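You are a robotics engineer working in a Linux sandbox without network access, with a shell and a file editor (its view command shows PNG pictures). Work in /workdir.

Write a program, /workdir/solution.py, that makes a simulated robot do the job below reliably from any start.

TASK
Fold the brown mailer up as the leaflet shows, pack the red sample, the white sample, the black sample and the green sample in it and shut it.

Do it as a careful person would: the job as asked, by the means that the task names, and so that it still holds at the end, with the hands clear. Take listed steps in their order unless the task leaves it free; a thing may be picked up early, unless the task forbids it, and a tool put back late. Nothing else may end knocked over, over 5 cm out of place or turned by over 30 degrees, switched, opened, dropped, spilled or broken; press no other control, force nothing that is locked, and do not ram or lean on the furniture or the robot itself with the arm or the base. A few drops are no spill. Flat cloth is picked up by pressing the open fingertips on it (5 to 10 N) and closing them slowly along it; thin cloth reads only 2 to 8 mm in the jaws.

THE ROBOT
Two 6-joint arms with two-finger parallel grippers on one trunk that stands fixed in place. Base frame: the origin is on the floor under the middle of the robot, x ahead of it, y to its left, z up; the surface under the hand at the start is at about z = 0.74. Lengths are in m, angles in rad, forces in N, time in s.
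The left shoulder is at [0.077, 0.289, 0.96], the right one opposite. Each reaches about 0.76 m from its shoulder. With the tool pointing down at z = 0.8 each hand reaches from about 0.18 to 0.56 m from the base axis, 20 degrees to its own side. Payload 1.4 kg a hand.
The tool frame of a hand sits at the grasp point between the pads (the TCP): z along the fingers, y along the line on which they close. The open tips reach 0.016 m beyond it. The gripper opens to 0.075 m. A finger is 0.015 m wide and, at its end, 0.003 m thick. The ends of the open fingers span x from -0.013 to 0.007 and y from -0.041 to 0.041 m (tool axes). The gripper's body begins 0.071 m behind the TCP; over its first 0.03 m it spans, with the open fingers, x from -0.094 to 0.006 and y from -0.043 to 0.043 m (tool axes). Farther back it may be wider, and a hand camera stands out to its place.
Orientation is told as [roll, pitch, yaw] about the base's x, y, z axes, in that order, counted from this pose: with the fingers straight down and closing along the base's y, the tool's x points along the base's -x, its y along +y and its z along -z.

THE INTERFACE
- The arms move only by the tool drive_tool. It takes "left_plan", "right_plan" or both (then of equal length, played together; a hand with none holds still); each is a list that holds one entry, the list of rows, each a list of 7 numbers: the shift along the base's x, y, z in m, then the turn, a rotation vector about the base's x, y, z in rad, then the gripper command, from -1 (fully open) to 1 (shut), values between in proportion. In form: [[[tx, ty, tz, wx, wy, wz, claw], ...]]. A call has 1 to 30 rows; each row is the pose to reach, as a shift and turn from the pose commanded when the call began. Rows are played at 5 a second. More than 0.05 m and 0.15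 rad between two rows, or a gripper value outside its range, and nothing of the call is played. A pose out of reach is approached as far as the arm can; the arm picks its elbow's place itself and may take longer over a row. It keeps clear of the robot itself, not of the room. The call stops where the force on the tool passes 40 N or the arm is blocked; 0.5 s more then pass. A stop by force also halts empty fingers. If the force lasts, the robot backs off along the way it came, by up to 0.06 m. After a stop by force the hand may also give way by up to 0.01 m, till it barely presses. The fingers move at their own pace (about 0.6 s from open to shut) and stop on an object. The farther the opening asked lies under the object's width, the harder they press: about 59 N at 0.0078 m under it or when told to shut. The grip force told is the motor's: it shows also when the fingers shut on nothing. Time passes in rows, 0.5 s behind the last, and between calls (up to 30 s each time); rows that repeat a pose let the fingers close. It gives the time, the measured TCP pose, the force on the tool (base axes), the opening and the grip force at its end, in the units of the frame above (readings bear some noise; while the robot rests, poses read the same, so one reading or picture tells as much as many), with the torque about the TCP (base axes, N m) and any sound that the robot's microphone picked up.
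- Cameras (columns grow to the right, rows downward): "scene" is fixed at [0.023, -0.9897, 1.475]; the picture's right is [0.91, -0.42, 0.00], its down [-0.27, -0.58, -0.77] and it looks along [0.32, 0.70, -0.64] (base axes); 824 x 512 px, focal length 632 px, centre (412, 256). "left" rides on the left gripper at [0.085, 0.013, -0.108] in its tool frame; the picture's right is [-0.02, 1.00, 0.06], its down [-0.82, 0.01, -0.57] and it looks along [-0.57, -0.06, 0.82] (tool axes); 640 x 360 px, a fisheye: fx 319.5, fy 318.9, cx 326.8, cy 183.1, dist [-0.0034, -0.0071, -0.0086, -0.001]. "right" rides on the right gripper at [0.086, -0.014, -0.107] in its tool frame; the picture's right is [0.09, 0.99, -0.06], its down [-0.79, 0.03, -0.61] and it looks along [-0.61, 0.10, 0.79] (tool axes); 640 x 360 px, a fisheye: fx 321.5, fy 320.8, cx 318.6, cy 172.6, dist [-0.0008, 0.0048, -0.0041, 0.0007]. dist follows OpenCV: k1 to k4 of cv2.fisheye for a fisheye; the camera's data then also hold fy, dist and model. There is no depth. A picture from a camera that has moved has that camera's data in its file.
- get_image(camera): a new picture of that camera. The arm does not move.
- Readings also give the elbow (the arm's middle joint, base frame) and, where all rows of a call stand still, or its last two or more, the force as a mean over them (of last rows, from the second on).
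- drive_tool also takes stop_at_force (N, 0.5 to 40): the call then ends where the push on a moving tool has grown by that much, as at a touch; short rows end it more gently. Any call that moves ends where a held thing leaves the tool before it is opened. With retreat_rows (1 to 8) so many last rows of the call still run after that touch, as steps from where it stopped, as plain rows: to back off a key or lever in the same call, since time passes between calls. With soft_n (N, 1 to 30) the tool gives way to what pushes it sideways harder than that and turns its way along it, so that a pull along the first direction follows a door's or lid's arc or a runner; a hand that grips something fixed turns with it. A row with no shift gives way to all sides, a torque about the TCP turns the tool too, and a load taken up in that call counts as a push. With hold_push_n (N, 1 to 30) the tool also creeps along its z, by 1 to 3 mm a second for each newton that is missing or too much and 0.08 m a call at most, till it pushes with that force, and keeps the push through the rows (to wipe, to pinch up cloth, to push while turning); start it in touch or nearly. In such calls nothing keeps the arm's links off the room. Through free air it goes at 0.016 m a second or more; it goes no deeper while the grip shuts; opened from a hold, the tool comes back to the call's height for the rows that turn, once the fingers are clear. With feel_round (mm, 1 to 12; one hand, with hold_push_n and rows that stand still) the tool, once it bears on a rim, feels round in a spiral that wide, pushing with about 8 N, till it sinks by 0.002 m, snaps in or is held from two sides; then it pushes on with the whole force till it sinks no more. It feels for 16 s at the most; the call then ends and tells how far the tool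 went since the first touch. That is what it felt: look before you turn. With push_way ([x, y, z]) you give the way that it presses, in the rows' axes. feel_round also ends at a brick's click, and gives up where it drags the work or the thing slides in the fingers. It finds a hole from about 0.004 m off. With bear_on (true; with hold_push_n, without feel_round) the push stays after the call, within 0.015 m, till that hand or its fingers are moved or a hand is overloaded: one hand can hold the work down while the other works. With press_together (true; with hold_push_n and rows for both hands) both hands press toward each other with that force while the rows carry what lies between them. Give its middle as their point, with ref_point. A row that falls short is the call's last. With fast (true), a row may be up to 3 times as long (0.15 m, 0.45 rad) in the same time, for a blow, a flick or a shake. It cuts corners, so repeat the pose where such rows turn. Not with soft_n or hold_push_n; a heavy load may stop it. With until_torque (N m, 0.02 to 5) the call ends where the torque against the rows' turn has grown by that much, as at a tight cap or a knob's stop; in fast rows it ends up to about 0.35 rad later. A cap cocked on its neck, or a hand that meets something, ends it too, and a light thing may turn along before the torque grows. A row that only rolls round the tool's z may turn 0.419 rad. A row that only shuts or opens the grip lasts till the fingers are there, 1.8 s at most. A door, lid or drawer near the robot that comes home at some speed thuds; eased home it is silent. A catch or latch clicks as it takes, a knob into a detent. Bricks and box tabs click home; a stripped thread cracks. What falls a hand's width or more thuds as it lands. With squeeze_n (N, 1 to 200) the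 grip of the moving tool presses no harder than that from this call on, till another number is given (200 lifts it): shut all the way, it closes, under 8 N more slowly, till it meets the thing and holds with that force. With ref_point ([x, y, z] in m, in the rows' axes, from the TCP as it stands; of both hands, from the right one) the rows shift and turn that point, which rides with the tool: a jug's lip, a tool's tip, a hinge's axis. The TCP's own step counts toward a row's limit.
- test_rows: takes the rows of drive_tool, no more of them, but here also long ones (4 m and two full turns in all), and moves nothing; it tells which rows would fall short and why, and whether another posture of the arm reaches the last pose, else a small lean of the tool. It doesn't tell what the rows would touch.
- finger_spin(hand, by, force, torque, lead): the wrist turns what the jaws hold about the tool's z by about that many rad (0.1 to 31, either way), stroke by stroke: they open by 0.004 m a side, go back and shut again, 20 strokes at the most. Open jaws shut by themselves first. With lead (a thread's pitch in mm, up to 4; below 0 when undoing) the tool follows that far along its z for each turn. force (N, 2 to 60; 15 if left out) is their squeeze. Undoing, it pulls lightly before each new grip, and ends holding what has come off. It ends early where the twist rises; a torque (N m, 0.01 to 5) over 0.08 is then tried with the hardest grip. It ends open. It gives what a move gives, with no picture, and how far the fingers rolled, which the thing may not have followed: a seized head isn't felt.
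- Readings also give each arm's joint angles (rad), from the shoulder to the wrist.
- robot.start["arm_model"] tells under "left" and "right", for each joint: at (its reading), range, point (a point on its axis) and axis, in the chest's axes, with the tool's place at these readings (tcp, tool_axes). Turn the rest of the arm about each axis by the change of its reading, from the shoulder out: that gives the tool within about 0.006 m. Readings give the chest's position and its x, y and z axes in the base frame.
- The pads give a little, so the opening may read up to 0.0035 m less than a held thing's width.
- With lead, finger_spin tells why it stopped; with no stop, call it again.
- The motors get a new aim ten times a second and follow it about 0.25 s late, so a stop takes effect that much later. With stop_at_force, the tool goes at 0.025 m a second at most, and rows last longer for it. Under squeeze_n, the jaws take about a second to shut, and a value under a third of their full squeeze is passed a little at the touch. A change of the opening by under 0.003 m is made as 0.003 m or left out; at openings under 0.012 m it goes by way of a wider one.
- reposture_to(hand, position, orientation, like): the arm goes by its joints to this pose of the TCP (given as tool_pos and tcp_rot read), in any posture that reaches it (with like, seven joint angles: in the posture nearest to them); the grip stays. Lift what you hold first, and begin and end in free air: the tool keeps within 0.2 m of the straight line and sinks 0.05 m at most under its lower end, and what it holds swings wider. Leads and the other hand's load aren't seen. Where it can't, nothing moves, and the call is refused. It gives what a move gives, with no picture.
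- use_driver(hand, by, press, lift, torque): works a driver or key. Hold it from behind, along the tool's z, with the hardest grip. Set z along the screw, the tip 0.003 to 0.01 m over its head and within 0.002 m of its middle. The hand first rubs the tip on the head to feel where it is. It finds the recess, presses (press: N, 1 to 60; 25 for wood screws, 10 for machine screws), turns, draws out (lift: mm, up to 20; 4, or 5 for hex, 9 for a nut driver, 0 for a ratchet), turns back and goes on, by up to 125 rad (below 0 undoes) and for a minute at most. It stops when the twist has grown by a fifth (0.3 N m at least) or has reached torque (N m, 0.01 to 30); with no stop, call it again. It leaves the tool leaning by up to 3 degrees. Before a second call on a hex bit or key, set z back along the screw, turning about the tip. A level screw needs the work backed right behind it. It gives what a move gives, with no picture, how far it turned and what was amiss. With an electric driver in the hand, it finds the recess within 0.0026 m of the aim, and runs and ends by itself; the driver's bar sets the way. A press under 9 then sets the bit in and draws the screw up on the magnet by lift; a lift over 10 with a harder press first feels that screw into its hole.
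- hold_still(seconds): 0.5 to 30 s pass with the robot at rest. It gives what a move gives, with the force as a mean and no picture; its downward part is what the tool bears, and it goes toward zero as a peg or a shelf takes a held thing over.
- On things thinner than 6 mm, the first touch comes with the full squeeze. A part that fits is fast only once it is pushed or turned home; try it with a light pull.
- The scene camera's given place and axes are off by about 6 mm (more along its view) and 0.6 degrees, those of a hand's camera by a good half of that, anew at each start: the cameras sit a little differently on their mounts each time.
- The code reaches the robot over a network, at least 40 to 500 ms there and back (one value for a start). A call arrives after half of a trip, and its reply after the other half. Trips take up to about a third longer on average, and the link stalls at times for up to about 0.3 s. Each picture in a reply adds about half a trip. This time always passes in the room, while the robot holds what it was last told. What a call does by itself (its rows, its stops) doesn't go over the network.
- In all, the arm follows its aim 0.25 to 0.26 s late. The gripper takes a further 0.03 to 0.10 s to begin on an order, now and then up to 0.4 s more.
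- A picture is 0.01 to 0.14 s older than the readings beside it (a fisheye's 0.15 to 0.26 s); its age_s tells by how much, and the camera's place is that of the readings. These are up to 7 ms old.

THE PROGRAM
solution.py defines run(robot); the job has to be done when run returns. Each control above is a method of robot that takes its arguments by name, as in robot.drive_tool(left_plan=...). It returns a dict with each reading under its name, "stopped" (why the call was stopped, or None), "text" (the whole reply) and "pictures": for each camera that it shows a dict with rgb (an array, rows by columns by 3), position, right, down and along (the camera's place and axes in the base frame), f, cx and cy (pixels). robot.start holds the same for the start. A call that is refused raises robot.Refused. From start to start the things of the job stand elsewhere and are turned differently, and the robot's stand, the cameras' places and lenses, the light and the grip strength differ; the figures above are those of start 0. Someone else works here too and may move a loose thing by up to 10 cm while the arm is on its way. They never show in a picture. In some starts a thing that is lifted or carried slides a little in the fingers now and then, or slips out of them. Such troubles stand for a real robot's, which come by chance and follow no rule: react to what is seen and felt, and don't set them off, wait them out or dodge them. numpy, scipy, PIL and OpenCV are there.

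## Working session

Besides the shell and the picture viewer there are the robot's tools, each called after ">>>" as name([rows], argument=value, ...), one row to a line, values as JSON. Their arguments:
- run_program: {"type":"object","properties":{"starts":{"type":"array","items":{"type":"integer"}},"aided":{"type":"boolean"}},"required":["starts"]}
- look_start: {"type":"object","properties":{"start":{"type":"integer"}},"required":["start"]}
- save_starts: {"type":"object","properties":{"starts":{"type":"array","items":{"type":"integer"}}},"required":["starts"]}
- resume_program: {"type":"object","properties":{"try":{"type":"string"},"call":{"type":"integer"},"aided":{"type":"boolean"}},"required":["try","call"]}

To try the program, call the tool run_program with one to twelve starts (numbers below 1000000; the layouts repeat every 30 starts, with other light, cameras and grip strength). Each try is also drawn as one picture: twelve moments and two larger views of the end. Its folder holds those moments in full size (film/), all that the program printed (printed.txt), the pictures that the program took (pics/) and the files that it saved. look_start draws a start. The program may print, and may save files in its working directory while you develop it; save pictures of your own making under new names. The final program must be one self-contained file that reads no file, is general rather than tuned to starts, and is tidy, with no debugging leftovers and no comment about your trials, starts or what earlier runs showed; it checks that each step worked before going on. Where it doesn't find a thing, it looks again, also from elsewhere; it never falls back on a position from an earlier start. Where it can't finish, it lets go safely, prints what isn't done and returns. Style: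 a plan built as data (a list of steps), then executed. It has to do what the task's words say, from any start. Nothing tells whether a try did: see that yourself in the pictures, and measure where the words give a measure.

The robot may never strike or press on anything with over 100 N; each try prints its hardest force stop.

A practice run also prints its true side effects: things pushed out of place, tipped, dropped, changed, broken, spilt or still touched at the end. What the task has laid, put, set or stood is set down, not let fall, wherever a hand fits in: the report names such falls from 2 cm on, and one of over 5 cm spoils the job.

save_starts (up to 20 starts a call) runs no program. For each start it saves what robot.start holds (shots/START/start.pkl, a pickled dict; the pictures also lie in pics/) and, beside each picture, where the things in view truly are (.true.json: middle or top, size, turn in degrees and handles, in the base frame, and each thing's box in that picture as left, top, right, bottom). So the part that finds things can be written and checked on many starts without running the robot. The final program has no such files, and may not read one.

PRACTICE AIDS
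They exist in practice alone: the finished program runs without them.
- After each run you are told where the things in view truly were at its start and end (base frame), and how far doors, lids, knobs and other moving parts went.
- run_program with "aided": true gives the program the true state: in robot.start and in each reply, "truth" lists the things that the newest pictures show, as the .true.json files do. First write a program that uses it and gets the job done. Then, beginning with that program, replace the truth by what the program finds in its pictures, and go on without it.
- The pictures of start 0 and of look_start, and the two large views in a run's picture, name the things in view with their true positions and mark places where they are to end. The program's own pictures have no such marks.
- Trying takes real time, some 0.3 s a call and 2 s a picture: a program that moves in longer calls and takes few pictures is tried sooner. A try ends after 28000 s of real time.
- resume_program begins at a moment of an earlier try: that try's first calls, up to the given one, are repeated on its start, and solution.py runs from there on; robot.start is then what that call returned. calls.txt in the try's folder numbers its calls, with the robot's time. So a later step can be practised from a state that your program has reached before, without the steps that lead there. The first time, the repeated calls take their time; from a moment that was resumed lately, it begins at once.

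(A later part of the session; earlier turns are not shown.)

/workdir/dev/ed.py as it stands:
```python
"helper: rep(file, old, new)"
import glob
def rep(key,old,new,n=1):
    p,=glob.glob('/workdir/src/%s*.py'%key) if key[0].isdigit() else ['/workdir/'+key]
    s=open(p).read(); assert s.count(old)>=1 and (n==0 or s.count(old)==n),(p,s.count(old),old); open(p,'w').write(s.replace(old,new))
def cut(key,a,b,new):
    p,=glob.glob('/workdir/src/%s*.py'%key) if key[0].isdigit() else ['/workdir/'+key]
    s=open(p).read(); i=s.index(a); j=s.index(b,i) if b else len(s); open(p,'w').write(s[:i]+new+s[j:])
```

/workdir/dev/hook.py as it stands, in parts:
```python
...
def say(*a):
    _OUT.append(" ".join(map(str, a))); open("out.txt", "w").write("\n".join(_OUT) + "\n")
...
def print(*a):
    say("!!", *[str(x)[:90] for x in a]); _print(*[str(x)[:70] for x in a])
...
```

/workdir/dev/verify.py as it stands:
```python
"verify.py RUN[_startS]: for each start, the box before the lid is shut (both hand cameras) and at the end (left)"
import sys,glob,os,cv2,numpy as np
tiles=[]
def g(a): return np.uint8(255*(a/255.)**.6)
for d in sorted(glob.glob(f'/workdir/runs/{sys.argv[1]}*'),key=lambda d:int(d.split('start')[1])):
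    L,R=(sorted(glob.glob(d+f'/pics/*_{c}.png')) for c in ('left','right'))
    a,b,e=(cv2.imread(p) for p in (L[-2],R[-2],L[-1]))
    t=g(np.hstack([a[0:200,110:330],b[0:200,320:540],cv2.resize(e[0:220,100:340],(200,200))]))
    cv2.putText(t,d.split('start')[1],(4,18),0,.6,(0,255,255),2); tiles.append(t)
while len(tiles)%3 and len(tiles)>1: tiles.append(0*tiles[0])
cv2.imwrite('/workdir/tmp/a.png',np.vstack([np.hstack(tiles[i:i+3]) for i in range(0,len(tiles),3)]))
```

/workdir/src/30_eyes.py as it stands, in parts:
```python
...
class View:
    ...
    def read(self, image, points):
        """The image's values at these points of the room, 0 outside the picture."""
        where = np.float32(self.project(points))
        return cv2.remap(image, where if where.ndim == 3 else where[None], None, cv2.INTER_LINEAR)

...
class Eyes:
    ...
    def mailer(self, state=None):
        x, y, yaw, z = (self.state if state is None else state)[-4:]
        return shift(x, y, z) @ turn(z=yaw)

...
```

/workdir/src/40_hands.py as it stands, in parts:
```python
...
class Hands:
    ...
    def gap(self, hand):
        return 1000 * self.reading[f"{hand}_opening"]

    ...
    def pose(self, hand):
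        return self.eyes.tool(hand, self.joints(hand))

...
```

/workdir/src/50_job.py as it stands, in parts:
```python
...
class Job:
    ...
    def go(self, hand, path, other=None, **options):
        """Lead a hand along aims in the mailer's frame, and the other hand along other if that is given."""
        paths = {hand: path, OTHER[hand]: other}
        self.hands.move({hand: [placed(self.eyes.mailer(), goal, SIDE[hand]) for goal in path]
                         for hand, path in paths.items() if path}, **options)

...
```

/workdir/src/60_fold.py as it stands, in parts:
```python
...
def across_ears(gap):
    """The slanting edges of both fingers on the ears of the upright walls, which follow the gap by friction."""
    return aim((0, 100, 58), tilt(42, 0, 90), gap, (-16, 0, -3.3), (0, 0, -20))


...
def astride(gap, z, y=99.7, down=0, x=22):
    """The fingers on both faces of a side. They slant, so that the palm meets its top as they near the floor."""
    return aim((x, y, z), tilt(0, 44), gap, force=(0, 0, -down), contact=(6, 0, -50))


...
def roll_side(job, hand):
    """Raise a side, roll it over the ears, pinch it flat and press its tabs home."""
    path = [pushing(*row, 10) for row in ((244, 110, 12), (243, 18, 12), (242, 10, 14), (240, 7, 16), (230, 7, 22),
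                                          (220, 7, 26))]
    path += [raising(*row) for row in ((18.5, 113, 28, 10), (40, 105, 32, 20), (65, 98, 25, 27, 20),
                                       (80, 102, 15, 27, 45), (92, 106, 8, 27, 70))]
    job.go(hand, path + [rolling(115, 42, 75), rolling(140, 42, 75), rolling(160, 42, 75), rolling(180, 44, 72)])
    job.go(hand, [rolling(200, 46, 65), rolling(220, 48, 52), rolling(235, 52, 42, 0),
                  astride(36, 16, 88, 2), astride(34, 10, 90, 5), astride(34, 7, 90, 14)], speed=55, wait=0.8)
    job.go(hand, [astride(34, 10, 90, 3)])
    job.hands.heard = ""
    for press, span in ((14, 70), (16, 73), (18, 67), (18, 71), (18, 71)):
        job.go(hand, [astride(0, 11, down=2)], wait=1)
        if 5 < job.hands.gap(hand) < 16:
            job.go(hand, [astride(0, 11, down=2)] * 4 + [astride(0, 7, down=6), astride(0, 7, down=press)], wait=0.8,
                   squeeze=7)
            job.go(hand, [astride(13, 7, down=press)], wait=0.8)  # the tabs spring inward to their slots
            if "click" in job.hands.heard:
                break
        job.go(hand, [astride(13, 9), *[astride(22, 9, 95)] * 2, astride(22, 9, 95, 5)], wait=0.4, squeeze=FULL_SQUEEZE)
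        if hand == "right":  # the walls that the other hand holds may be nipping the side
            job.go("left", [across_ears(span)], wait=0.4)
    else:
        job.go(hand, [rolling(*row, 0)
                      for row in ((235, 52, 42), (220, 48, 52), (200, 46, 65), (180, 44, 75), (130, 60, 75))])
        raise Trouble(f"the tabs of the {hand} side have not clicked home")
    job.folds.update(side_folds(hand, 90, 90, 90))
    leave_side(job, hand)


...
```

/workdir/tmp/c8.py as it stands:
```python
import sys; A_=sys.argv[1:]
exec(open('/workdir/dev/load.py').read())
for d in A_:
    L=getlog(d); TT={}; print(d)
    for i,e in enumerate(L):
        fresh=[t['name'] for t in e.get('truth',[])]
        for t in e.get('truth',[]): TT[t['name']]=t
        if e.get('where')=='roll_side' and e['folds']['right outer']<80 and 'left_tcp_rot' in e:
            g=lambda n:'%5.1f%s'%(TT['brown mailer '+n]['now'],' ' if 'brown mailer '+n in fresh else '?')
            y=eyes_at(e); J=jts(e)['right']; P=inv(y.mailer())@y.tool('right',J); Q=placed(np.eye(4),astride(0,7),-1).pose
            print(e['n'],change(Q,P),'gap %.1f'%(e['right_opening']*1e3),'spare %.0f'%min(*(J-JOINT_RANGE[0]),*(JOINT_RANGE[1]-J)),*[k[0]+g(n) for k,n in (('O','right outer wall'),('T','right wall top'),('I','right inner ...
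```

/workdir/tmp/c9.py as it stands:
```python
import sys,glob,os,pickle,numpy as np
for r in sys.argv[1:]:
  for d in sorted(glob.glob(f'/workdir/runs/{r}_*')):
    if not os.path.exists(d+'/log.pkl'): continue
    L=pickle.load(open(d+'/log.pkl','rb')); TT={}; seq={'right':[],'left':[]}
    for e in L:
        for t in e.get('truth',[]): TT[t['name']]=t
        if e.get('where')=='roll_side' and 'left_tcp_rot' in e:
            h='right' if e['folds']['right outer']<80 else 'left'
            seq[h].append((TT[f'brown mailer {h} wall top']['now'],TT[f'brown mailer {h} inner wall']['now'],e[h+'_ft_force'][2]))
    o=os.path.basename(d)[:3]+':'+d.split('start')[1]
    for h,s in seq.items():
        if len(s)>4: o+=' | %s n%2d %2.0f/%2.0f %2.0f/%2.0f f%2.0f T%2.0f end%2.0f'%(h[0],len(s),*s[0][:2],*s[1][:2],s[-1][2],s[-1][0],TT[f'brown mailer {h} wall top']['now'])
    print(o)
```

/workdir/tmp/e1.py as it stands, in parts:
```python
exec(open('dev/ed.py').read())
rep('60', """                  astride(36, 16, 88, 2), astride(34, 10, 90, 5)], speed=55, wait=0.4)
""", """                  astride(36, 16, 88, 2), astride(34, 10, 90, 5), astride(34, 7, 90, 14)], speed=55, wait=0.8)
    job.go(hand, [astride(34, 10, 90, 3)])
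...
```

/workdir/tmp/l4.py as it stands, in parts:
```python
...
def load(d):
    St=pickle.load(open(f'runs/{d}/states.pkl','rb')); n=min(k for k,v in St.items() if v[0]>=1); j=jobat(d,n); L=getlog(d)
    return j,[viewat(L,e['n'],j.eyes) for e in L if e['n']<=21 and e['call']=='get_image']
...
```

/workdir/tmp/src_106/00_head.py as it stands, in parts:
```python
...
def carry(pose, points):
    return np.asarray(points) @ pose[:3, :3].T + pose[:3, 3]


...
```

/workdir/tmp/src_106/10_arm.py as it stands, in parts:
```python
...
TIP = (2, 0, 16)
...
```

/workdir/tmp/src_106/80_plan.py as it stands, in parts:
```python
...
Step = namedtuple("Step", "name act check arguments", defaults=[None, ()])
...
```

>>> resume_program(try="108_start184", call=149, aided=true)

```text
start 184: the program ran to its end; ended at 531 s after 72 calls; force stops 0; side effects: none; picture: runs/109_start184/film.png
truly, at the start (base frame, m): brown mailer middle [0.285, 0.036, 0.732], turned -86.0 degrees; red sample middle [0.247, -0.27, 0.739], turned -11.0 degrees; brown mailer inside top [0.289, 0.037, 0.733], turned -86.0 degrees; white sample middle [0.402, -0.172, 0.739], turned -16.0 degrees; black sample middle [0.559, 0.238, 0.739], turned -161.0 degrees; green sample middle [0.372, 0.416, 0.739], turned -46.0 degrees; white spirit bottle middle [0.326, 0.594, 0.854], turned -9.0 degrees; brown mailer right back ear middle [0.387, -0.086, 0.732], turned to 0.0 degrees (shut 90.0, open 0.0); brown mailer right wall top middle [0.295, -0.133, 0.732], turned to 0.0 degrees (shut 90.0, open 0.0); brown mailer right inner wall middle [0.297, -0.167, 0.732], turned to 0.0 degrees (shut 90.0, open 0.0); brown mailer right outer wall middle [0.293, -0.098, 0.732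], turned to 0.0 degrees (shut 90.0, open 0.0); brown mailer right lid wing middle [0.482, -0.067, 0.732], turned to 0.0 degrees (shut 90.0, open 0.0); brown mailer right front ear middle [0.199, -0.098, 0.732], turned to -0.0 degrees (shut 90.0, open 0.0); brown mailer back wall middle [0.38, 0.042, 0.732], turned to -0.0 degrees (shut 90.0, open 0.0); glue bottle middle [0.462, 0.535, 0.818], turned -40.0 degrees; brown mailer lid middle [0.474, 0.048, 0.732], turned to -0.0 degrees (shut 90.0, open 0.0)
truly, at the end (base frame, m): brown mailer middle [0.38, 0.072, 0.732], turned -89.0 degrees; red sample middle [0.247, -0.27, 0.739], turned -11.0 degrees; brown mailer inside top [0.384, 0.072, 0.733], turned -89.0 degrees; white sample middle [0.427, -0.315, 0.739], turned -18.0 degrees; black sample middle [0.561, 0.331, 0.739], turned -162.0 degrees; green sample middle [0.475, 0.389, 0.739], turned -46.0 degrees; brown mailer right wall top middle [0.382, -0.028, 0.795], turned to 84.4 degrees (shut 90.0, open 0.0); brown mailer left wall top middle [0.379, 0.172, 0.795], turned to 90.3 degrees (shut 90.0, open 0.0); brown mailer right lid wing middle [0.448, -0.042, 0.859], turned to 0.0 degrees (shut 90.0, open 0.0); brown mailer left lid wing middle [0.445, 0.189, 0.859], turned to 0.0 degrees (shut 90.0, open 0.0); brown mailer right outer wall middle [0.382, -0.031, 0.764], turned to 89.6 degrees (shut 90.0, open 0.0); brown mailer right inner wall middle [0.381, -0.024, 0.765], turned to 94.9 degrees (shut 90.0, open 0.0); brown mailer left outer wall middle [0.379, 0.176, 0.764], turned to 89.6 degrees (shut 90.0, open 0.0); brown mailer left inner wall middle [0.379, 0.169, 0.764], turned to 89.0 degrees (shut 90.0, open 0.0); brown mailer tuck flap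 middle [0.449, 0.073, 0.948], turned to 0.0 degrees (shut 90.0, open 0.0); brown mailer left back ear middle [0.414, 0.173, 0.763], turned to 89.6 degrees (shut 90.0, open 0.0)
truly, parts that move: brown mailer right back ear turns from 90 (shut) to 0 (open) degrees: 0 at the start, 0 to 90.8 on the way, 89.5 at the end; brown mailer right wall top turns from 90 (shut) to 0 (open) degrees: 0 at the start, -0.1 to 97.7 on the way, 84.4 at the end; brown mailer right inner wall turns from 90 (shut) to 0 (open) degrees: 0 at the start, 0 to 112.1 on the way, 94.9 at the end; brown mailer right outer wall turns from 90 (shut) to 0 (open) degrees: 0 at the start, 0 to 90.3 on the way, 89.6 at the end; brown mailer right lid wing turns from 90 (shut) to 0 (open) degrees: 0 at the start, 0 to 0 on the way, 0 at the end; brown mailer right front ear turns from 90 (shut) to 0 (open) degrees: -0 at the start, -0 to 90.9 on the way, 89.6 at the end; brown mailer back wall turns from 90 (shut) to 0 (open) degrees: -0 at the start, -0 to 90.8 on the way, 88.7 at the end; brown mailer lid turns from 90 (shut) to 0 (open) degrees: -0 at the start, -0.4 to -0 on the way, -0.4 at the end
The mailer is folded, packed and shut.
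```

```bash
cd /workdir && python tmp/c8.py $(ls runs | tail -1) | cut -c1-150; python tmp/c9.py 109
```

```text
109_start184
186 [-24.8  10.1  64.6   0.3  16.6   0.3] gap 71.9 spare 63 O 90.3  T 66.4  I 22.7  F 92.0? B 90.1? f 90.0  b 90.0  
187 [-8.8  9.1 -0.7 -0.8  1.8  0.9] gap 33.8 spare 58 O 89.2  T 97.7  I 59.3  F 92.0? B 90.8  f 89.6  b 89.6  
188 [-6.5  9.2  1.8 -0.5  1.1  0.7] gap 33.8 spare 58 O 89.2  T 97.7  I 59.3  F 92.0? B 90.8  f 89.6  b 89.6  
189 [-6.2 -1.6  3.7  0.4  1.8  0.6] gap 8.4 spare 55 O 90.1  T 68.0  I112.1  F 92.0? B 90.8? f 89.7  b 89.7  
190 [-7.6 -2.   1.8 -0.   2.1  0.8] gap 8.4 spare 55 O 90.1  T 68.3  I111.7  F 92.0? B 90.8? f 89.7  b 89.7  
191 [-7.2 -0.6  1.6  0.2  2.   1. ] gap 12.7 spare 55 O 89.8  T 70.1  I107.9  F 92.0? B 90.8? f 89.6  b 89.6  
192 [-2.   4.6  3.3 -0.3  0.4  0.2] gap 21.7 spare 57 O 89.1  T 79.9  I 88.6  F 92.0? B 90.7  f 89.6  b 89.6  
193 [-2.   4.6  3.3 -0.3  0.4  0.2] gap 21.7 spare 57 O 89.0  T 80.0  I 88.5  F 92.0? B 90.7? f 89.6  b 89.6  
194 [-0.8 -1.   4.9 -0.2  0.3 -0. ] gap 8.7 spare 56 O 90.1  T 69.2  I110.9  F 92.0? B 90.7? f 89.7  b 89.7  
195 [-2.7 -1.3  2.4 -0.3  0.7  0.2] gap 8.7 spare 56 O 90.0  T 70.0  I110.0  F 92.0? B 90.7? f 89.6  b 89.6  
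196 [-2.5  0.4  2.2  0.1  0.9  0.3] gap 13.0 spare 56 O 89.8  T 69.9  I108.6  F 92.0? B 84.8  f 89.6  b 89.6  
197 [ 0.4  2.6  4.5 -0.3  0.3  0. ] gap 21.7 spare 57 O 89.8  T 69.6  I108.8  F 92.0? B 84.7  f 89.6  b 89.6  
198 [ 0.5  2.7  4.6 -0.3  0.3  0. ] gap 22.0 spare 57 O 89.8  T 69.5  I101.8  F 92.0? B 83.3  f 89.6  b 89.6  
199 [ 1.9 -0.1  5.3  0.1 -0.1  0. ] gap 8.4 spare 56 O 90.0  T 70.7  I109.5  F 92.0? B 83.5  f 89.6  b 89.6  
200 [-1.1 -0.5  1.9  0.   0.4  0.3] gap 9.0 spare 56 O 89.9  T 72.8  I107.3  F 92.0? B 83.6  f 89.6  b 89.6  
201 [-0.7  0.9  1.5  0.3 -0.   0.3] gap 13.0 spare 56 O 90.2  T 82.8  I 96.5  F 92.0? B 84.1  f 89.8  b 90.6  click
109:184 | r n16 66/23 98/59 f17 T83 end84 | l n 6 70/23 98/58 f23 T90 end90
```

```bash
cd /workdir; cat > tmp/c10.py <<'EOF'
import sys,glob,os,pickle,numpy as np
out=[]
for r in sys.argv[1:]:
  for d in sorted(glob.glob(f'/workdir/runs/{r}_*')):
    if not os.path.exists(d+'/log.pkl'): continue
    L=pickle.load(open(d+'/log.pkl','rb')); TT={}; seq={'right':[],'left':[]}
    for e in L:
        for t in e.get('truth',[]): TT[t['name']]=t
        if e.get('where')=='roll_side' and 'left_tcp_rot' in e:
            h='right' if e['folds']['right outer']<80 else 'left'
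            seq[h].append((TT[f'brown mailer {h} wall top']['now'],e[h+'_opening']*1e3,e[h+'_grip_force'],e[h+'_ft_force'][2]))
    o=d.split('start')[1]
    for h,s in seq.items():
        s=[x for x in s if x[1]<11 and x[2]<20]
        if s: o+=' %s T%2.0f g%.1f G%.0f f%2.0f'%(h[0],*s[0])
    out.append(o)
for i in range(0,len(out),2): print('  ||  '.join(out[i:i+2]))
EOF
python tmp/c10.py 097 100 101 108
```

```text
136 r T77 g9.2 G9 f17 l T87 g9.2 G9 f25  ||  137 r T73 g9.0 G10 f18 l T82 g9.3 G5 f17
138 r T81 g9.2 G9 f20 l T82 g9.2 G10 f20  ||  139 r T80 g9.3 G10 f15 l T84 g9.3 G10 f20
140 r T82 g9.3 G9 f20 l T81 g9.3 G10 f18  ||  141 r T76 g9.2 G9 f15 l T85 g9.2 G10 f23
142 r T81 g9.2 G8 f18 l T82 g9.2 G9 f20  ||  143 r T80 g9.2 G10 f18 l T81 g9.2 G10 f18
144 r T82 g9.2 G9 f19 l T88 g9.2 G9 f24  ||  145 r T72 g9.0 G11 f16 l T87 g9.5 G6 f24
146 r T82 g9.2 G10 f20 l T83 g9.2 G10 f22  ||  147 r T82 g9.2 G10 f19 l T83 g9.2 G9 f23
148 r T80 g9.3 G10 f21 l T85 g9.3 G10 f24  ||  149 r T78 g9.0 G10 f18 l T82 g9.2 G11 f20
150 r T77 g9.2 G10 f22 l T81 g9.2 G9 f20  ||  151
152 r T80 g9.2 G9 f19 l T83 g9.2 G11 f24  ||  153 r T82 g9.4 G10 f19 l T82 g9.4 G10 f21
154 r T80 g9.2 G9 f17 l T90 g9.2 G5 f26  ||  155 r T81 g9.1 G10 f18 l T81 g9.1 G9 f19
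156 r T82 g9.2 G9 f19 l T80 g9.2 G9 f18  ||  164 r T77 g9.2 G10 f19 l T84 g9.2 G9 f20
165 r T82 g9.3 G10 f23 l T80 g9.2 G10 f18  ||  171 r T81 g9.2 G10 f20 l T82 g9.2 G10 f22
151 r T80 g9.2 G9 f20 l T82 g9.2 G9 f21  ||  153 r T81 g9.0 G10 f20 l T81 g9.4 G11 f18
157 l T81 g9.2 G9 f20  ||  158 l T83 g9.2 G9 f22
159 r T79 g9.1 G10 f15 l T84 g9.2 G10 f19  ||  160 r T80 g9.4 G10 f21 l T82 g9.4 G11 f18
161 r T83 g9.1 G9 f18 l T83 g9.1 G9 f22  ||  162 r T81 g9.2 G9 f21 l T84 g9.2 G8 f20
163 r T80 g9.4 G10 f18 l T80 g9.4 G10 f17  ||  166 r T69 g9.0 G8 f18
167 r T80 g9.2 G10 f20 l T81 g9.2 G5 f17  ||  171 r T77 g9.2 G9 f17 l T74 g9.0 G10 f22
181 r T80 g9.2 G8 f18 l T84 g9.2 G9 f21  ||  182 r T77 g9.2 G10 f18 l T83 g9.2 G10 f24
183 r T80 g9.2 G10 f20 l T84 g9.2 G5 f19  ||  184 r T71 g9.0 G10 f17 l T90 g9.3 G10 f27
185 r T77 g9.2 G9 f20 l T81 g9.2 G10 f20  ||  186 r T80 g9.2 G9 f20 l T82 g9.2 G9 f20
187 r T81 g9.2 G9 f18 l T76 g9.0 G9 f20  ||  188 r T81 g9.2 G9 f18 l T82 g9.2 G9 f22
189 r T77 g9.2 G9 f17 l T76 g9.2 G9 f19  ||  190 r T76 g9.0 G10 f22 l T80 g9.3 G10 f19
191 r T78 g9.1 G8 f17 l T83 g9.1 G10 f18  ||  192 r T82 g9.2 G8 f20 l T83 g9.2 G9 f21
```

```bash
cd /workdir && cat > tmp/e2.py <<'EOF'
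exec(open('dev/ed.py').read())
rep('60', """                  astride(36, 16, 88, 2), astride(34, 10, 90, 5), astride(34, 7, 90, 14)], speed=55, wait=0.8)
    job.go(hand, [astride(34, 10, 90, 3)])
""", """                  astride(36, 16, 88, 2), astride(34, 10, 90, 5)], speed=55, wait=0.4)
""")
rep('60', """                   squeeze=7)
""", """                   squeeze=7)
            job.go(hand, [astride(0, 7, down=press)], wait=1, squeeze=3)
""")
EOF
python tmp/e2.py; dev/build from=108_start184:149 last=11
```

```text
resume runs/108_start184 149 step 10
```

>>> resume_program(try="108_start184", call=149, aided=true)

```text
start 184: the program ran to its end; ended at 510 s after 62 calls; force stops 0; side effects: none; picture: runs/110_start184/film.png
truly, at the start (base frame, m): brown mailer middle [0.285, 0.036, 0.732], turned -86.0 degrees; red sample middle [0.247, -0.27, 0.739], turned -11.0 degrees; brown mailer inside top [0.289, 0.037, 0.733], turned -86.0 degrees; white sample middle [0.402, -0.172, 0.739], turned -16.0 degrees; black sample middle [0.559, 0.238, 0.739], turned -161.0 degrees; green sample middle [0.372, 0.416, 0.739], turned -46.0 degrees; white spirit bottle middle [0.326, 0.594, 0.854], turned -9.0 degrees; brown mailer right back ear middle [0.387, -0.086, 0.732], turned to 0.0 degrees (shut 90.0, open 0.0); brown mailer right wall top middle [0.295, -0.133, 0.732], turned to 0.0 degrees (shut 90.0, open 0.0); brown mailer right inner wall middle [0.297, -0.167, 0.732], turned to 0.0 degrees (shut 90.0, open 0.0); brown mailer right outer wall middle [0.293, -0.098, 0.732], turned to 0.0 degrees (shut 90.0, open 0.0); brown mailer right lid wing middle [0.482, -0.067, 0.732], turned to 0.0 degrees (shut 90.0, open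 0.0); brown mailer right front ear middle [0.199, -0.098, 0.732], turned to -0.0 degrees (shut 90.0, open 0.0); brown mailer back wall middle [0.38, 0.042, 0.732], turned to -0.0 degrees (shut 90.0, open 0.0); glue bottle middle [0.462, 0.535, 0.818], turned -40.0 degrees; brown mailer lid middle [0.474, 0.048, 0.732], turned to -0.0 degrees (shut 90.0, open 0.0)
truly, at the end (base frame, m): brown mailer middle [0.381, 0.069, 0.732], turned -89.0 degrees; red sample middle [0.247, -0.27, 0.739], turned -11.0 degrees; brown mailer inside top [0.385, 0.069, 0.733], turned -89.0 degrees; white sample middle [0.427, -0.315, 0.739], turned -18.0 degrees; black sample middle [0.561, 0.331, 0.739], turned -162.0 degrees; green sample middle [0.475, 0.389, 0.739], turned -46.0 degrees; brown mailer right wall top middle [0.382, -0.031, 0.795], turned to 89.9 degrees (shut 90.0, open 0.0); brown mailer left wall top middle [0.379, 0.17, 0.795], turned to 89.5 degrees (shut 90.0, open 0.0); brown mailer right lid wing middle [0.448, -0.045, 0.859], turned to 0.0 degrees (shut 90.0, open 0.0); brown mailer left lid wing middle [0.445, 0.186, 0.859], turned to 0.0 degrees (shut 90.0, open 0.0); brown mailer right outer wall middle [0.382, -0.034, 0.764], turned to 89.6 degrees (shut 90.0, open 0.0); brown mailer left outer wall middle [0.379, 0.173, 0.764], turned to 89.6 degrees (shut 90.0, open 0.0); brown mailer right inner wall middle [0.382, -0.027, 0.764], turned to 89.4 degrees (shut 90.0, open 0.0); brown mailer left inner wall middle [0.379, 0.166, 0.764], turned to 89.8 degrees (shut 90.0, open 0.0); brown mailer tuck flap middle [0.448, 0.07, 0.948], turned to 0.0 degrees (shut 90.0, open 0.0); brown mailer left back ear middle [0.415, 0.17, 0.763], turned to 89.6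 degrees (shut 90.0, open 0.0)
truly, parts that move: brown mailer right back ear turns from 90 (shut) to 0 (open) degrees: 0 at the start, 0 to 90 on the way, 89.5 at the end; brown mailer right wall top turns from 90 (shut) to 0 (open) degrees: 0 at the start, 0 to 98.4 on the way, 89.9 at the end; brown mailer right inner wall turns from 90 (shut) to 0 (open) degrees: 0 at the start, 0 to 105.3 on the way, 89.4 at the end; brown mailer right outer wall turns from 90 (shut) to 0 (open) degrees: 0 at the start, 0 to 90.4 on the way, 89.6 at the end; brown mailer right lid wing turns from 90 (shut) to 0 (open) degrees: 0 at the start, 0 to 0 on the way, 0 at the end; brown mailer right front ear turns from 90 (shut) to 0 (open) degrees: -0 at the start, -0 to 90.1 on the way, 89.6 at the end; brown mailer back wall turns from 90 (shut) to 0 (open) degrees: -0 at the start, -0 to 89.7 on the way, 88.9 at the end; brown mailer lid turns from 90 (shut) to 0 (open) degrees: -0 at the start, -0 to 0.2 on the way, 0.2 at the end
The mailer is folded, packed and shut.
```

```bash
cd /workdir && sed -i "s/'spare %.0f'%min(\*(J-JOINT_RANGE\[0\]),\*(JOINT_RANGE\[1\]-J))/'G%.0f f%.0f'%(e['right_grip_force'],e['right_ft_force'][2])/" tmp/c8.py; python tmp/c8.py $(ls runs | tail -1) | cut -c1-150; python tmp/c9.py 110
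```

```text
110_start184
186 [-23.9  10.6  63.9   0.4  16.6   0.1] gap 71.9 G0 f3 O 90.3  T 66.7  I 22.7  F 91.8? B 89.1? f 90.0  b 90.0  
187 [-8.3  8.1  0.5 -1.3  1.6  0.9] gap 33.2 G2 f12 O 90.0  T 98.4  I 59.4  F 91.8? B 89.7  f 89.6  b 89.8  
188 [-6.3 -2.8  2.9  0.3  2.   0.3] gap 8.4 G58 f1 O 89.8  T 75.0  I105.3  F 91.8? B 89.7? f 89.6  b 89.6  
189 [-7.8 -3.   0.7 -0.1  2.1  0.4] gap 9.3 G10 f17 O 89.8  T 80.2  I100.1  F 91.8? B 89.7? f 89.6  b 89.6  click
190 [-7.8 -2.9  0.5 -0.3  2.1  0.4] gap 9.3 G7 f17 O 89.9  T 82.1  I 98.3  F 91.8? B 89.7? f 89.6  b 89.6  
191 [-7.2 -1.4 -0.  -0.2  1.5  0.6] gap 13.3 G0 f19 O 90.4  T 89.8  I 89.5  F 91.8? B 89.7? f 90.0  b 90.0  
110:184 | r n 6 67/23 98/59 f19 T90 end90 | l n 6 69/23 98/60 f24 T90 end90
```

```bash
cd /workdir && cat dev/x5.py; ls dev/x*.py; sed -n 183,187p runs/108_start184/calls.txt
```

```text
def _thaw(job, blob):
    d, e, h, t = _pk.loads(blob); vars(job).update(d); vars(job.eyes).update(e)
def rep(job, tag):
    T = job.hands.robot.T; P = inv(job.eyes.mailer()) @ job.hands.pose("right")
    say(tag, carry(P, TIP), "lean %.1f" % atan(P[0, 2], -P[2, 2]), "gap %.1f" % job.hands.gap("right"), np.int32(job.hands.reading["right_ft_force"]), [T.get("brown mailer " + n, {}).get("now") for n in ("right outer wall", "right wall top", "right inner wall", "front wall", "back wall")], job.hands.heard)
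def exp(job):
    job.go("left", [across_ears(62)], [astride(0, 11, down=2)], wait=1); rep(job, "start")
    for gap in (66, 70):
        job.go("left", [across_ears(gap)], wait=0.4); job.hands.view("left"); rep(job, "left %.1f" % job.hands.gap("left"))
        job.go("right", [astride(0, 11, down=2)] * 4 + [astride(0, 7, down=6), astride(0, 7, down=14)], wait=0.8, squeeze=7); rep(job, "press")
        job.hands.view("right"); job.hands.view("scene"); job.hands.view("left")
        job.go("right", [astride(13, 7, down=14)], wait=0.8); rep(job, "open")
        if "click" in job.hands.heard: break
        job.go("right", [astride(13, 9), astride(0, 11, down=2)], wait=1, squeeze=200)
def make_plan(): return [Step("0 x", exp)]
dev/x1.py
dev/x2.py
dev/x3.py
dev/x4.py
dev/x5.py
dev/x6.py
183 447.3 s drive_tool
184 451.0 s drive_tool
185 453.3 s drive_tool
186 456.3 s drive_tool
187 458.1 s drive_tool
```

```bash
cd /workdir && cat > dev/x7.py <<'EOF'
def _thaw(job, blob):
    d, e, h, t = _pk.loads(blob); vars(job).update(d); vars(job.eyes).update(e)
def rep(job, tag):
    T = job.hands.robot.T; P = inv(job.eyes.mailer()) @ job.hands.pose("right")
    say(tag, carry(P, TIP), "gap %.1f G%.0f" % (job.hands.gap("right"), job.hands.reading["right_grip_force"]), np.int32(job.hands.reading["right_ft_force"]), [T.get("brown mailer " + n, {}).get("now") for n in ("right outer wall", "right wall top", "right inner wall", "front wall", "back wall")], job.hands.heard)
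def exp(job):
    job.eyes.state[:] = _STATE
    job.go("left", [across_ears(62)], [astride(0, 11, down=2)], wait=1); rep(job, "start")
    job.go("right", [astride(0, 11, down=2)] * 4 + [astride(0, 7, down=6), astride(0, 7, down=14)], wait=0.8, squeeze=7); rep(job, "press")
    for squeeze, press in ((3, 14), (1, 14), (1, 18), (1, 22)):
        job.go("right", [astride(0, 7, down=press)], wait=1, squeeze=squeeze); rep(job, "sq %d %d" % (squeeze, press))
    job.go("right", [astride(13, 7, down=14)], wait=0.8); rep(job, "open")
def make_plan(): return [Step("0 x", exp)]
EOF
python - <<'EOF' >> dev/x7.py
import pickle
L=pickle.load(open('/workdir/runs/108_start184/log.pkl','rb'))
print('_STATE =',[e for e in L if e['n']==185][0]['state'].tolist())
EOF
dev/build from=108_start184:149 first=0 dev/x7.py
```

```text
resume runs/108_start184 149 step 10
```

>>> resume_program(try="108_start184", call=185, aided=true)

```text
start 184: the program ran to its end; ended at 474 s after 9 calls; force stops 0; side effects: sample box right side is still touched; sample box left front ear is still touched; sample box left back ear is still touched; sample box right roll is still touched; picture: runs/111_start184/film.png
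truly, at the start (base frame, m): brown mailer middle [0.285, 0.036, 0.732], turned -86.0 degrees; red sample middle [0.247, -0.27, 0.739], turned -11.0 degrees; brown mailer inside top [0.289, 0.037, 0.733], turned -86.0 degrees; white sample middle [0.402, -0.172, 0.739], turned -16.0 degrees; black sample middle [0.559, 0.238, 0.739], turned -161.0 degrees; green sample middle [0.372, 0.416, 0.739], turned -46.0 degrees; white spirit bottle middle [0.326, 0.594, 0.854], turned -9.0 degrees; brown mailer right back ear middle [0.387, -0.086, 0.732], turned to 0.0 degrees (shut 90.0, open 0.0); brown mailer right wall top middle [0.295, -0.133, 0.732], turned to 0.0 degrees (shut 90.0, open 0.0); brown mailer right inner wall middle [0.297, -0.167, 0.732], turned to 0.0 degrees (shut 90.0, open 0.0); brown mailer right outer wall middle [0.293, -0.098, 0.732], turned to 0.0 degrees (shut 90.0, open 0.0); brown mailer right lid wing middle [0.482, -0.067, 0.732], turned to 0.0 degrees (shut 90.0, open 0.0); brown mailer right front ear middle [0.199, -0.098, 0.732], turned to -0.0 degrees (shut 90.0, open 0.0); brown mailer back wall middle [0.38, 0.042, 0.732], turned to -0.0 degrees (shut 90.0, open 0.0); glue bottle middle [0.462, 0.535, 0.818], turned -40.0 degrees; brown mailer lid middle [0.474, 0.048, 0.732], turned to -0.0 degrees (shut 90.0, open 0.0)
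truly, at the end (base frame, m): brown mailer middle [0.382, 0.072, 0.732], turned -89.0 degrees; red sample middle [0.247, -0.27, 0.739], turned -11.0 degrees; brown mailer inside top [0.386, 0.072, 0.733], turned -89.0 degrees; white sample middle [0.427, -0.315, 0.739], turned -18.0 degrees; black sample middle [0.561, 0.331, 0.739], turned -162.0 degrees; green sample middle [0.475, 0.389, 0.739], turned -46.0 degrees; brown mailer right inner wall middle [0.384, -0.024, 0.764], turned to 90.4 degrees (shut 90.0, open 0.0); brown mailer right outer wall middle [0.384, -0.031, 0.764], turned to 90.1 degrees (shut 90.0, open 0.0); brown mailer right back ear middle [0.419, -0.027, 0.762], turned to 89.7 degrees (shut 90.0, open 0.0); brown mailer right front ear middle [0.349, -0.028, 0.762], turned to 89.7 degrees (shut 90.0, open 0.0); brown mailer right wall top middle [0.384, -0.027, 0.795], turned to 90.0 degrees (shut 90.0, open 0.0); brown mailer left back ear middle [0.415, 0.173, 0.762], turned to 89.0 degrees (shut 90.0, open 0.0); brown mailer left front ear middle [0.345, 0.171, 0.762], turned to 90.3 degrees (shut 90.0, open 0.0); brown mailer left lid wing middle [0.442, 0.189, 0.859], turned to 0.0 degrees (shut 90.0, open 0.0); brown mailer left outer wall middle [0.379, 0.207, 0.732], turned to 0.5 degrees (shut 90.0, open 0.0); brown mailer left wall top middle [0.378, 0.242, 0.734], turned to 16.4 degrees (shut 90.0, open 0.0)
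truly, parts that move: brown mailer right back ear turns from 90 (shut) to 0 (open) degrees: 0 at the start, 0 to 90 on the way, 89.7 at the end; brown mailer right wall top turns from 90 (shut) to 0 (open) degrees: 0 at the start, 0 to 90 on the way, 90 at the end; brown mailer right inner wall turns from 90 (shut) to 0 (open) degrees: 0 at the start, 0 to 111.8 on the way, 90.4 at the end; brown mailer right outer wall turns from 90 (shut) to 0 (open) degrees: 0 at the start, 0 to 90.3 on the way, 90.1 at the end; brown mailer right lid wing turns from 90 (shut) to 0 (open) degrees: 0 at the start, 0 to 0 on the way, 0 at the end; brown mailer right front ear turns from 90 (shut) to 0 (open) degrees: -0 at the start, -0 to 90.1 on the way, 89.7 at the end; brown mailer back wall turns from 90 (shut) to 0 (open) degrees: -0 at the start, -0 to 91.3 on the way, 91.3 at the end; brown mailer lid turns from 90 (shut) to 0 (open) degrees: -0 at the start, -0 to -0 on the way, -0 at the end
The mailer is folded, packed and shut.
```

```bash
cd /workdir && cat runs/111_start184/out.txt | cut -c1-160
```

```text
start [  17.4 -101.2   10.4] gap 8.4 G58 [0 0 8] [90.3, 68.4, 111.6, None, None] 
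press [  16.  -101.7    8.3] gap 9.0 G10 [-3  0 17] [89.9, 74.1, 106.1, None, None] 
sq 3 14 [  16.  -101.7    8.4] gap 9.3 G6 [-2  0 18] [89.8, 75.1, 105.1, None, None] 
   #155 heard: click, click
sq 1 14 [  16.4 -101.8    8. ] gap 9.3 G6 [-4 -2 18] [89.7, 80.4, 99.9, None, None] heard: click, click
sq 1 18 [  15.9 -102.3    7.6] gap 9.3 G6 [-2  0 22] [89.7, 80.5, 99.8, None, None] heard: click, click
sq 1 22 [  15.1 -103.2    4.7] gap 9.3 G5 [-6  0 25] [89.8, 85.7, 94.7, None, None] heard: click, click
open [ 17.3 -99.7   7.3] gap 13.6 G0 [-1  0 19] [90.1, 90.0, 90.4, None, None] heard: click, click
#158 474s -1 0 x | [379  72   0 733] err[-3.  -0.1 -0.6  0.9] lfe90 lbe89 lT16 rfe90 rbe90 rO90 rT90 rI90
!! The mailer is folded, packed and shut.
real 54s cpu 1s
```

```bash
cd /workdir && cat > tmp/e3.py <<'EOF'
exec(open('dev/ed.py').read())
rep('60', """            job.go(hand, [astride(0, 11, down=2)] * 4 + [astride(0, 7, down=6), astride(0, 7, down=press)], wait=0.8,
                   squeeze=7)
            job.go(hand, [astride(0, 7, down=press)], wait=1, squeeze=3)
            job.go(hand, [astride(13, 7, down=press)], wait=0.8)  # the tabs spring inward to their slots
""", """            pressed = partial(astride, z=7, down=press)
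            job.go(hand, [astride(0, 11, down=2)] * 4 + [astride(0, 7, down=6), pressed(0)], wait=0.8, squeeze=7)
            job.go(hand, [pressed(0)], wait=1.4, squeeze=2)
            job.go(hand, [pressed(13)], wait=0.8)  # the tabs spring inward to their slots
""")
EOF
python tmp/e3.py; for s in 181 182 183 184 185 186 187 188 189 190 191 192; do echo "== $s"; grep -E "spy|fit|gauge|!!|stopped|reach|thud" runs/108_start$s/out.txt | grep -v "The mailer is" | cut -c1-120; done; python dev/verify.py 108
```

```text
== 181
   #49 stopped in row 5 (right hand): the held thing left the tool; the commanded pose 
!! move samples out of the way: the white sample is not in the fingers
   gauge left top 28 true 17.7
!! fold the right back ear: it does not look done
   #301 stopped in row 1 (left hand): the held thing left the tool; the commanded pose i
== 182
   gauge left top 30 true 16.5
   gauge right top 24 true 15.4
!! pack the green sample: the green sample is not in the fingers
   spy green False None true [512. 383.  49. 750.]
== 183
   gauge left back ear 104 true 89.6
   gauge left top 24 true 16.2
   gauge right top 26 true 16.0
   #159 stopped in row 4 (right hand): the held thing left the tool; the commanded pose 
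!! pack the red sample: the red sample is not in the fingers
   #225 stopped in row 4 (left hand): the held thing left the tool; the commanded pose i
!! pack the white sample: the white sample is not in the fingers
   #294 stopped in row 14 (right hand): the held thing left the tool; the commanded pose
!! pack the green sample: the green sample is not in the fingers
== 184
   #49 stopped in row 7 (right hand): the held thing left the tool; the commanded pose 
!! move samples out of the way: the white sample is not in the fingers
   gauge left top 24 true 16.4
   gauge right top 22 true 15.6
== 185
   spy white False None true [ 322. -312.  127.  756.]
!! move samples out of the way: the white sample is not where it was seen
   gauge left top 26 true 16.7
   gauge right top 28 true 16.7
   #197 stopped in row 5 (right hand): the held thing left the tool; the commanded pose 
!! pack the red sample: the red sample is not in the fingers
== 186
   spy white False None true [638. 262. -40. 747.]
!! pack the white sample: the white sample is not where it was seen
   #302 stopped in row 4 (left hand): the held thing left the tool; the commanded pose i
!! pack the green sample: the green sample is not in the fingers
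== 187
   fit 0.08 [366.5 -29.4  59.5]
   fit 0.11 [356.2 -11.4  41.5]
   gauge left top 28 true 16.6
   gauge right back ear 96 true 89.7
   gauge right top 26 true 17.5
!! pack the red sample: the red sample is not in the fingers
   #311 stopped in row 4 (right hand): the held thing left the tool; the commanded pose 
!! pack the black sample: the black sample is not in the fingers
== 188
   gauge left top 28 true 15.4
== 189
   fit 0.37 [396.9 149.5 -96.4]
   fit 0.13 [369.1 149.6 -64.8]
   fit 0.15 [338.3 127.7 -39.1]
   fit 0.12 [328.7  90.   -3.6]
   gauge left back ear 96 true 89.9
   gauge left top 28 true 16.4
   gauge right top 28 true 15.7
   spy black True [451.6 474.2 164.7] true [464. 458. 165. 749.]
!! pack the black sample: the black sample is not where it was seen
!! pack the black sample: the black sample is not where it was seen
== 190
   gauge left top 26 true 16.1
   gauge right top 24 true 15.8
   #170 stopped in row 6 (right hand): the held thing left the tool; the commanded pose 
!! pack the red sample: the red sample is not in the fingers
== 191
!! move samples out of the way: the green sample is not in the fingers
   gauge left top 24 true 15.8
   gauge right top 26 true 16.2
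== 192
   fit 0.12 [364.2 169.2 -53.4]
   fit 0.06 [351.5 107.9  -4.7]
   fit 0.62 [362.4 107.4  -9.3]
   gauge right top 22 true 15.0
```

View /workdir/tmp/a.png

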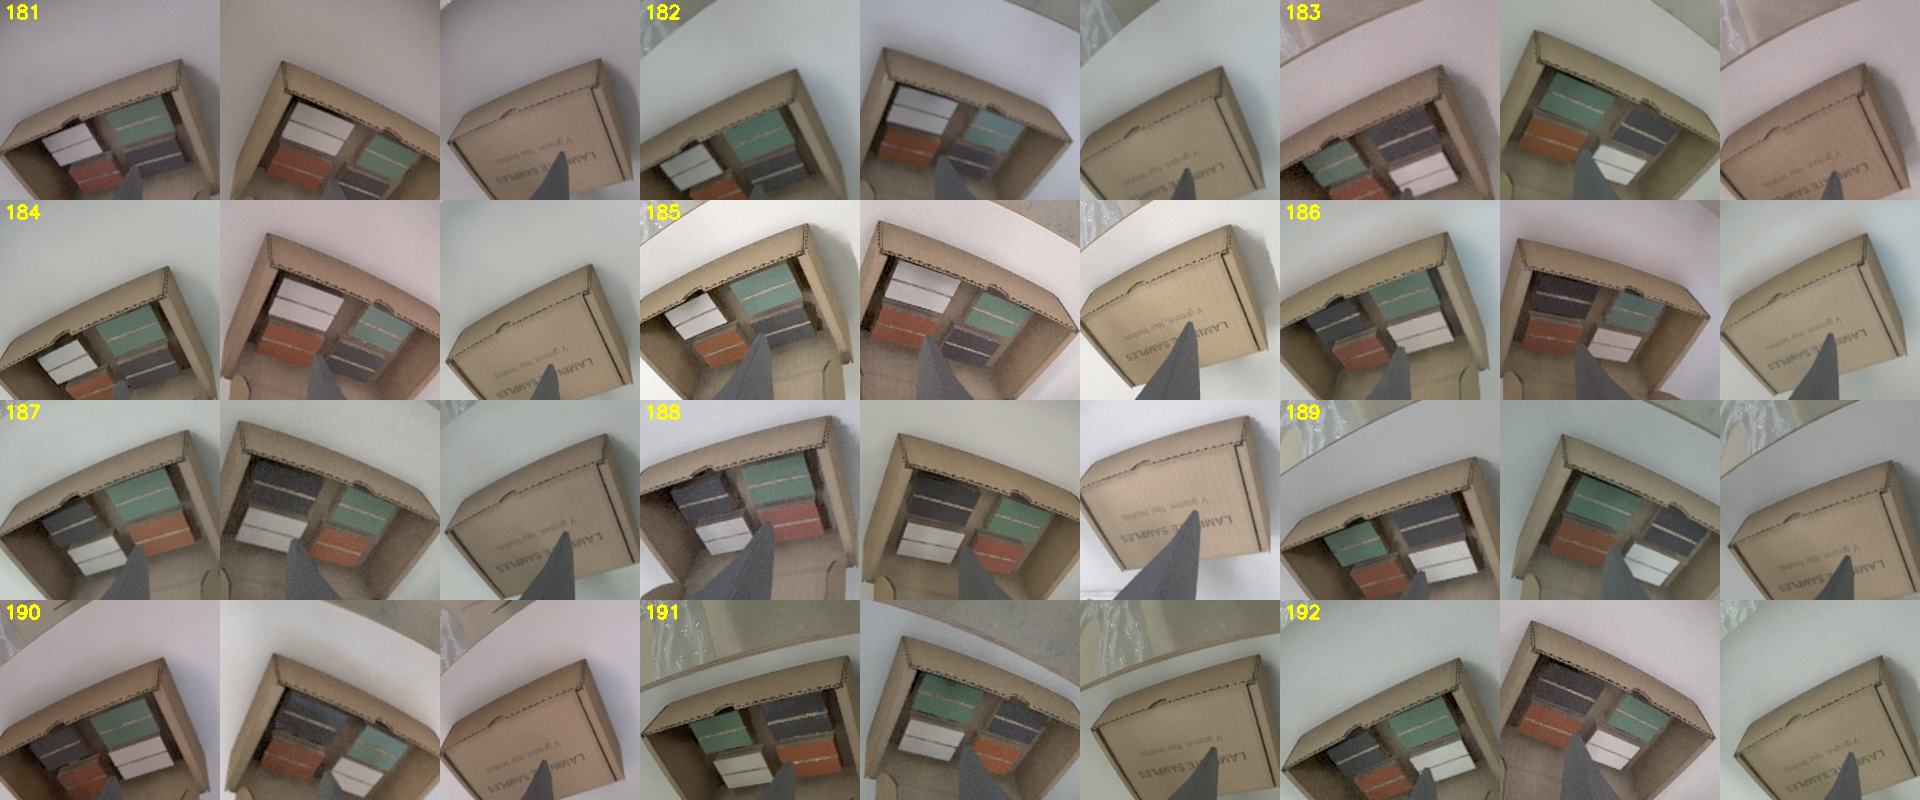

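```bash
cd /workdir && dev/build final && awk 'length>120' solution.py | wc -l && grep -n -i -E "truth|open\(|pickle|debug|start [0-9]" solution.py | head
```

```text
0
```

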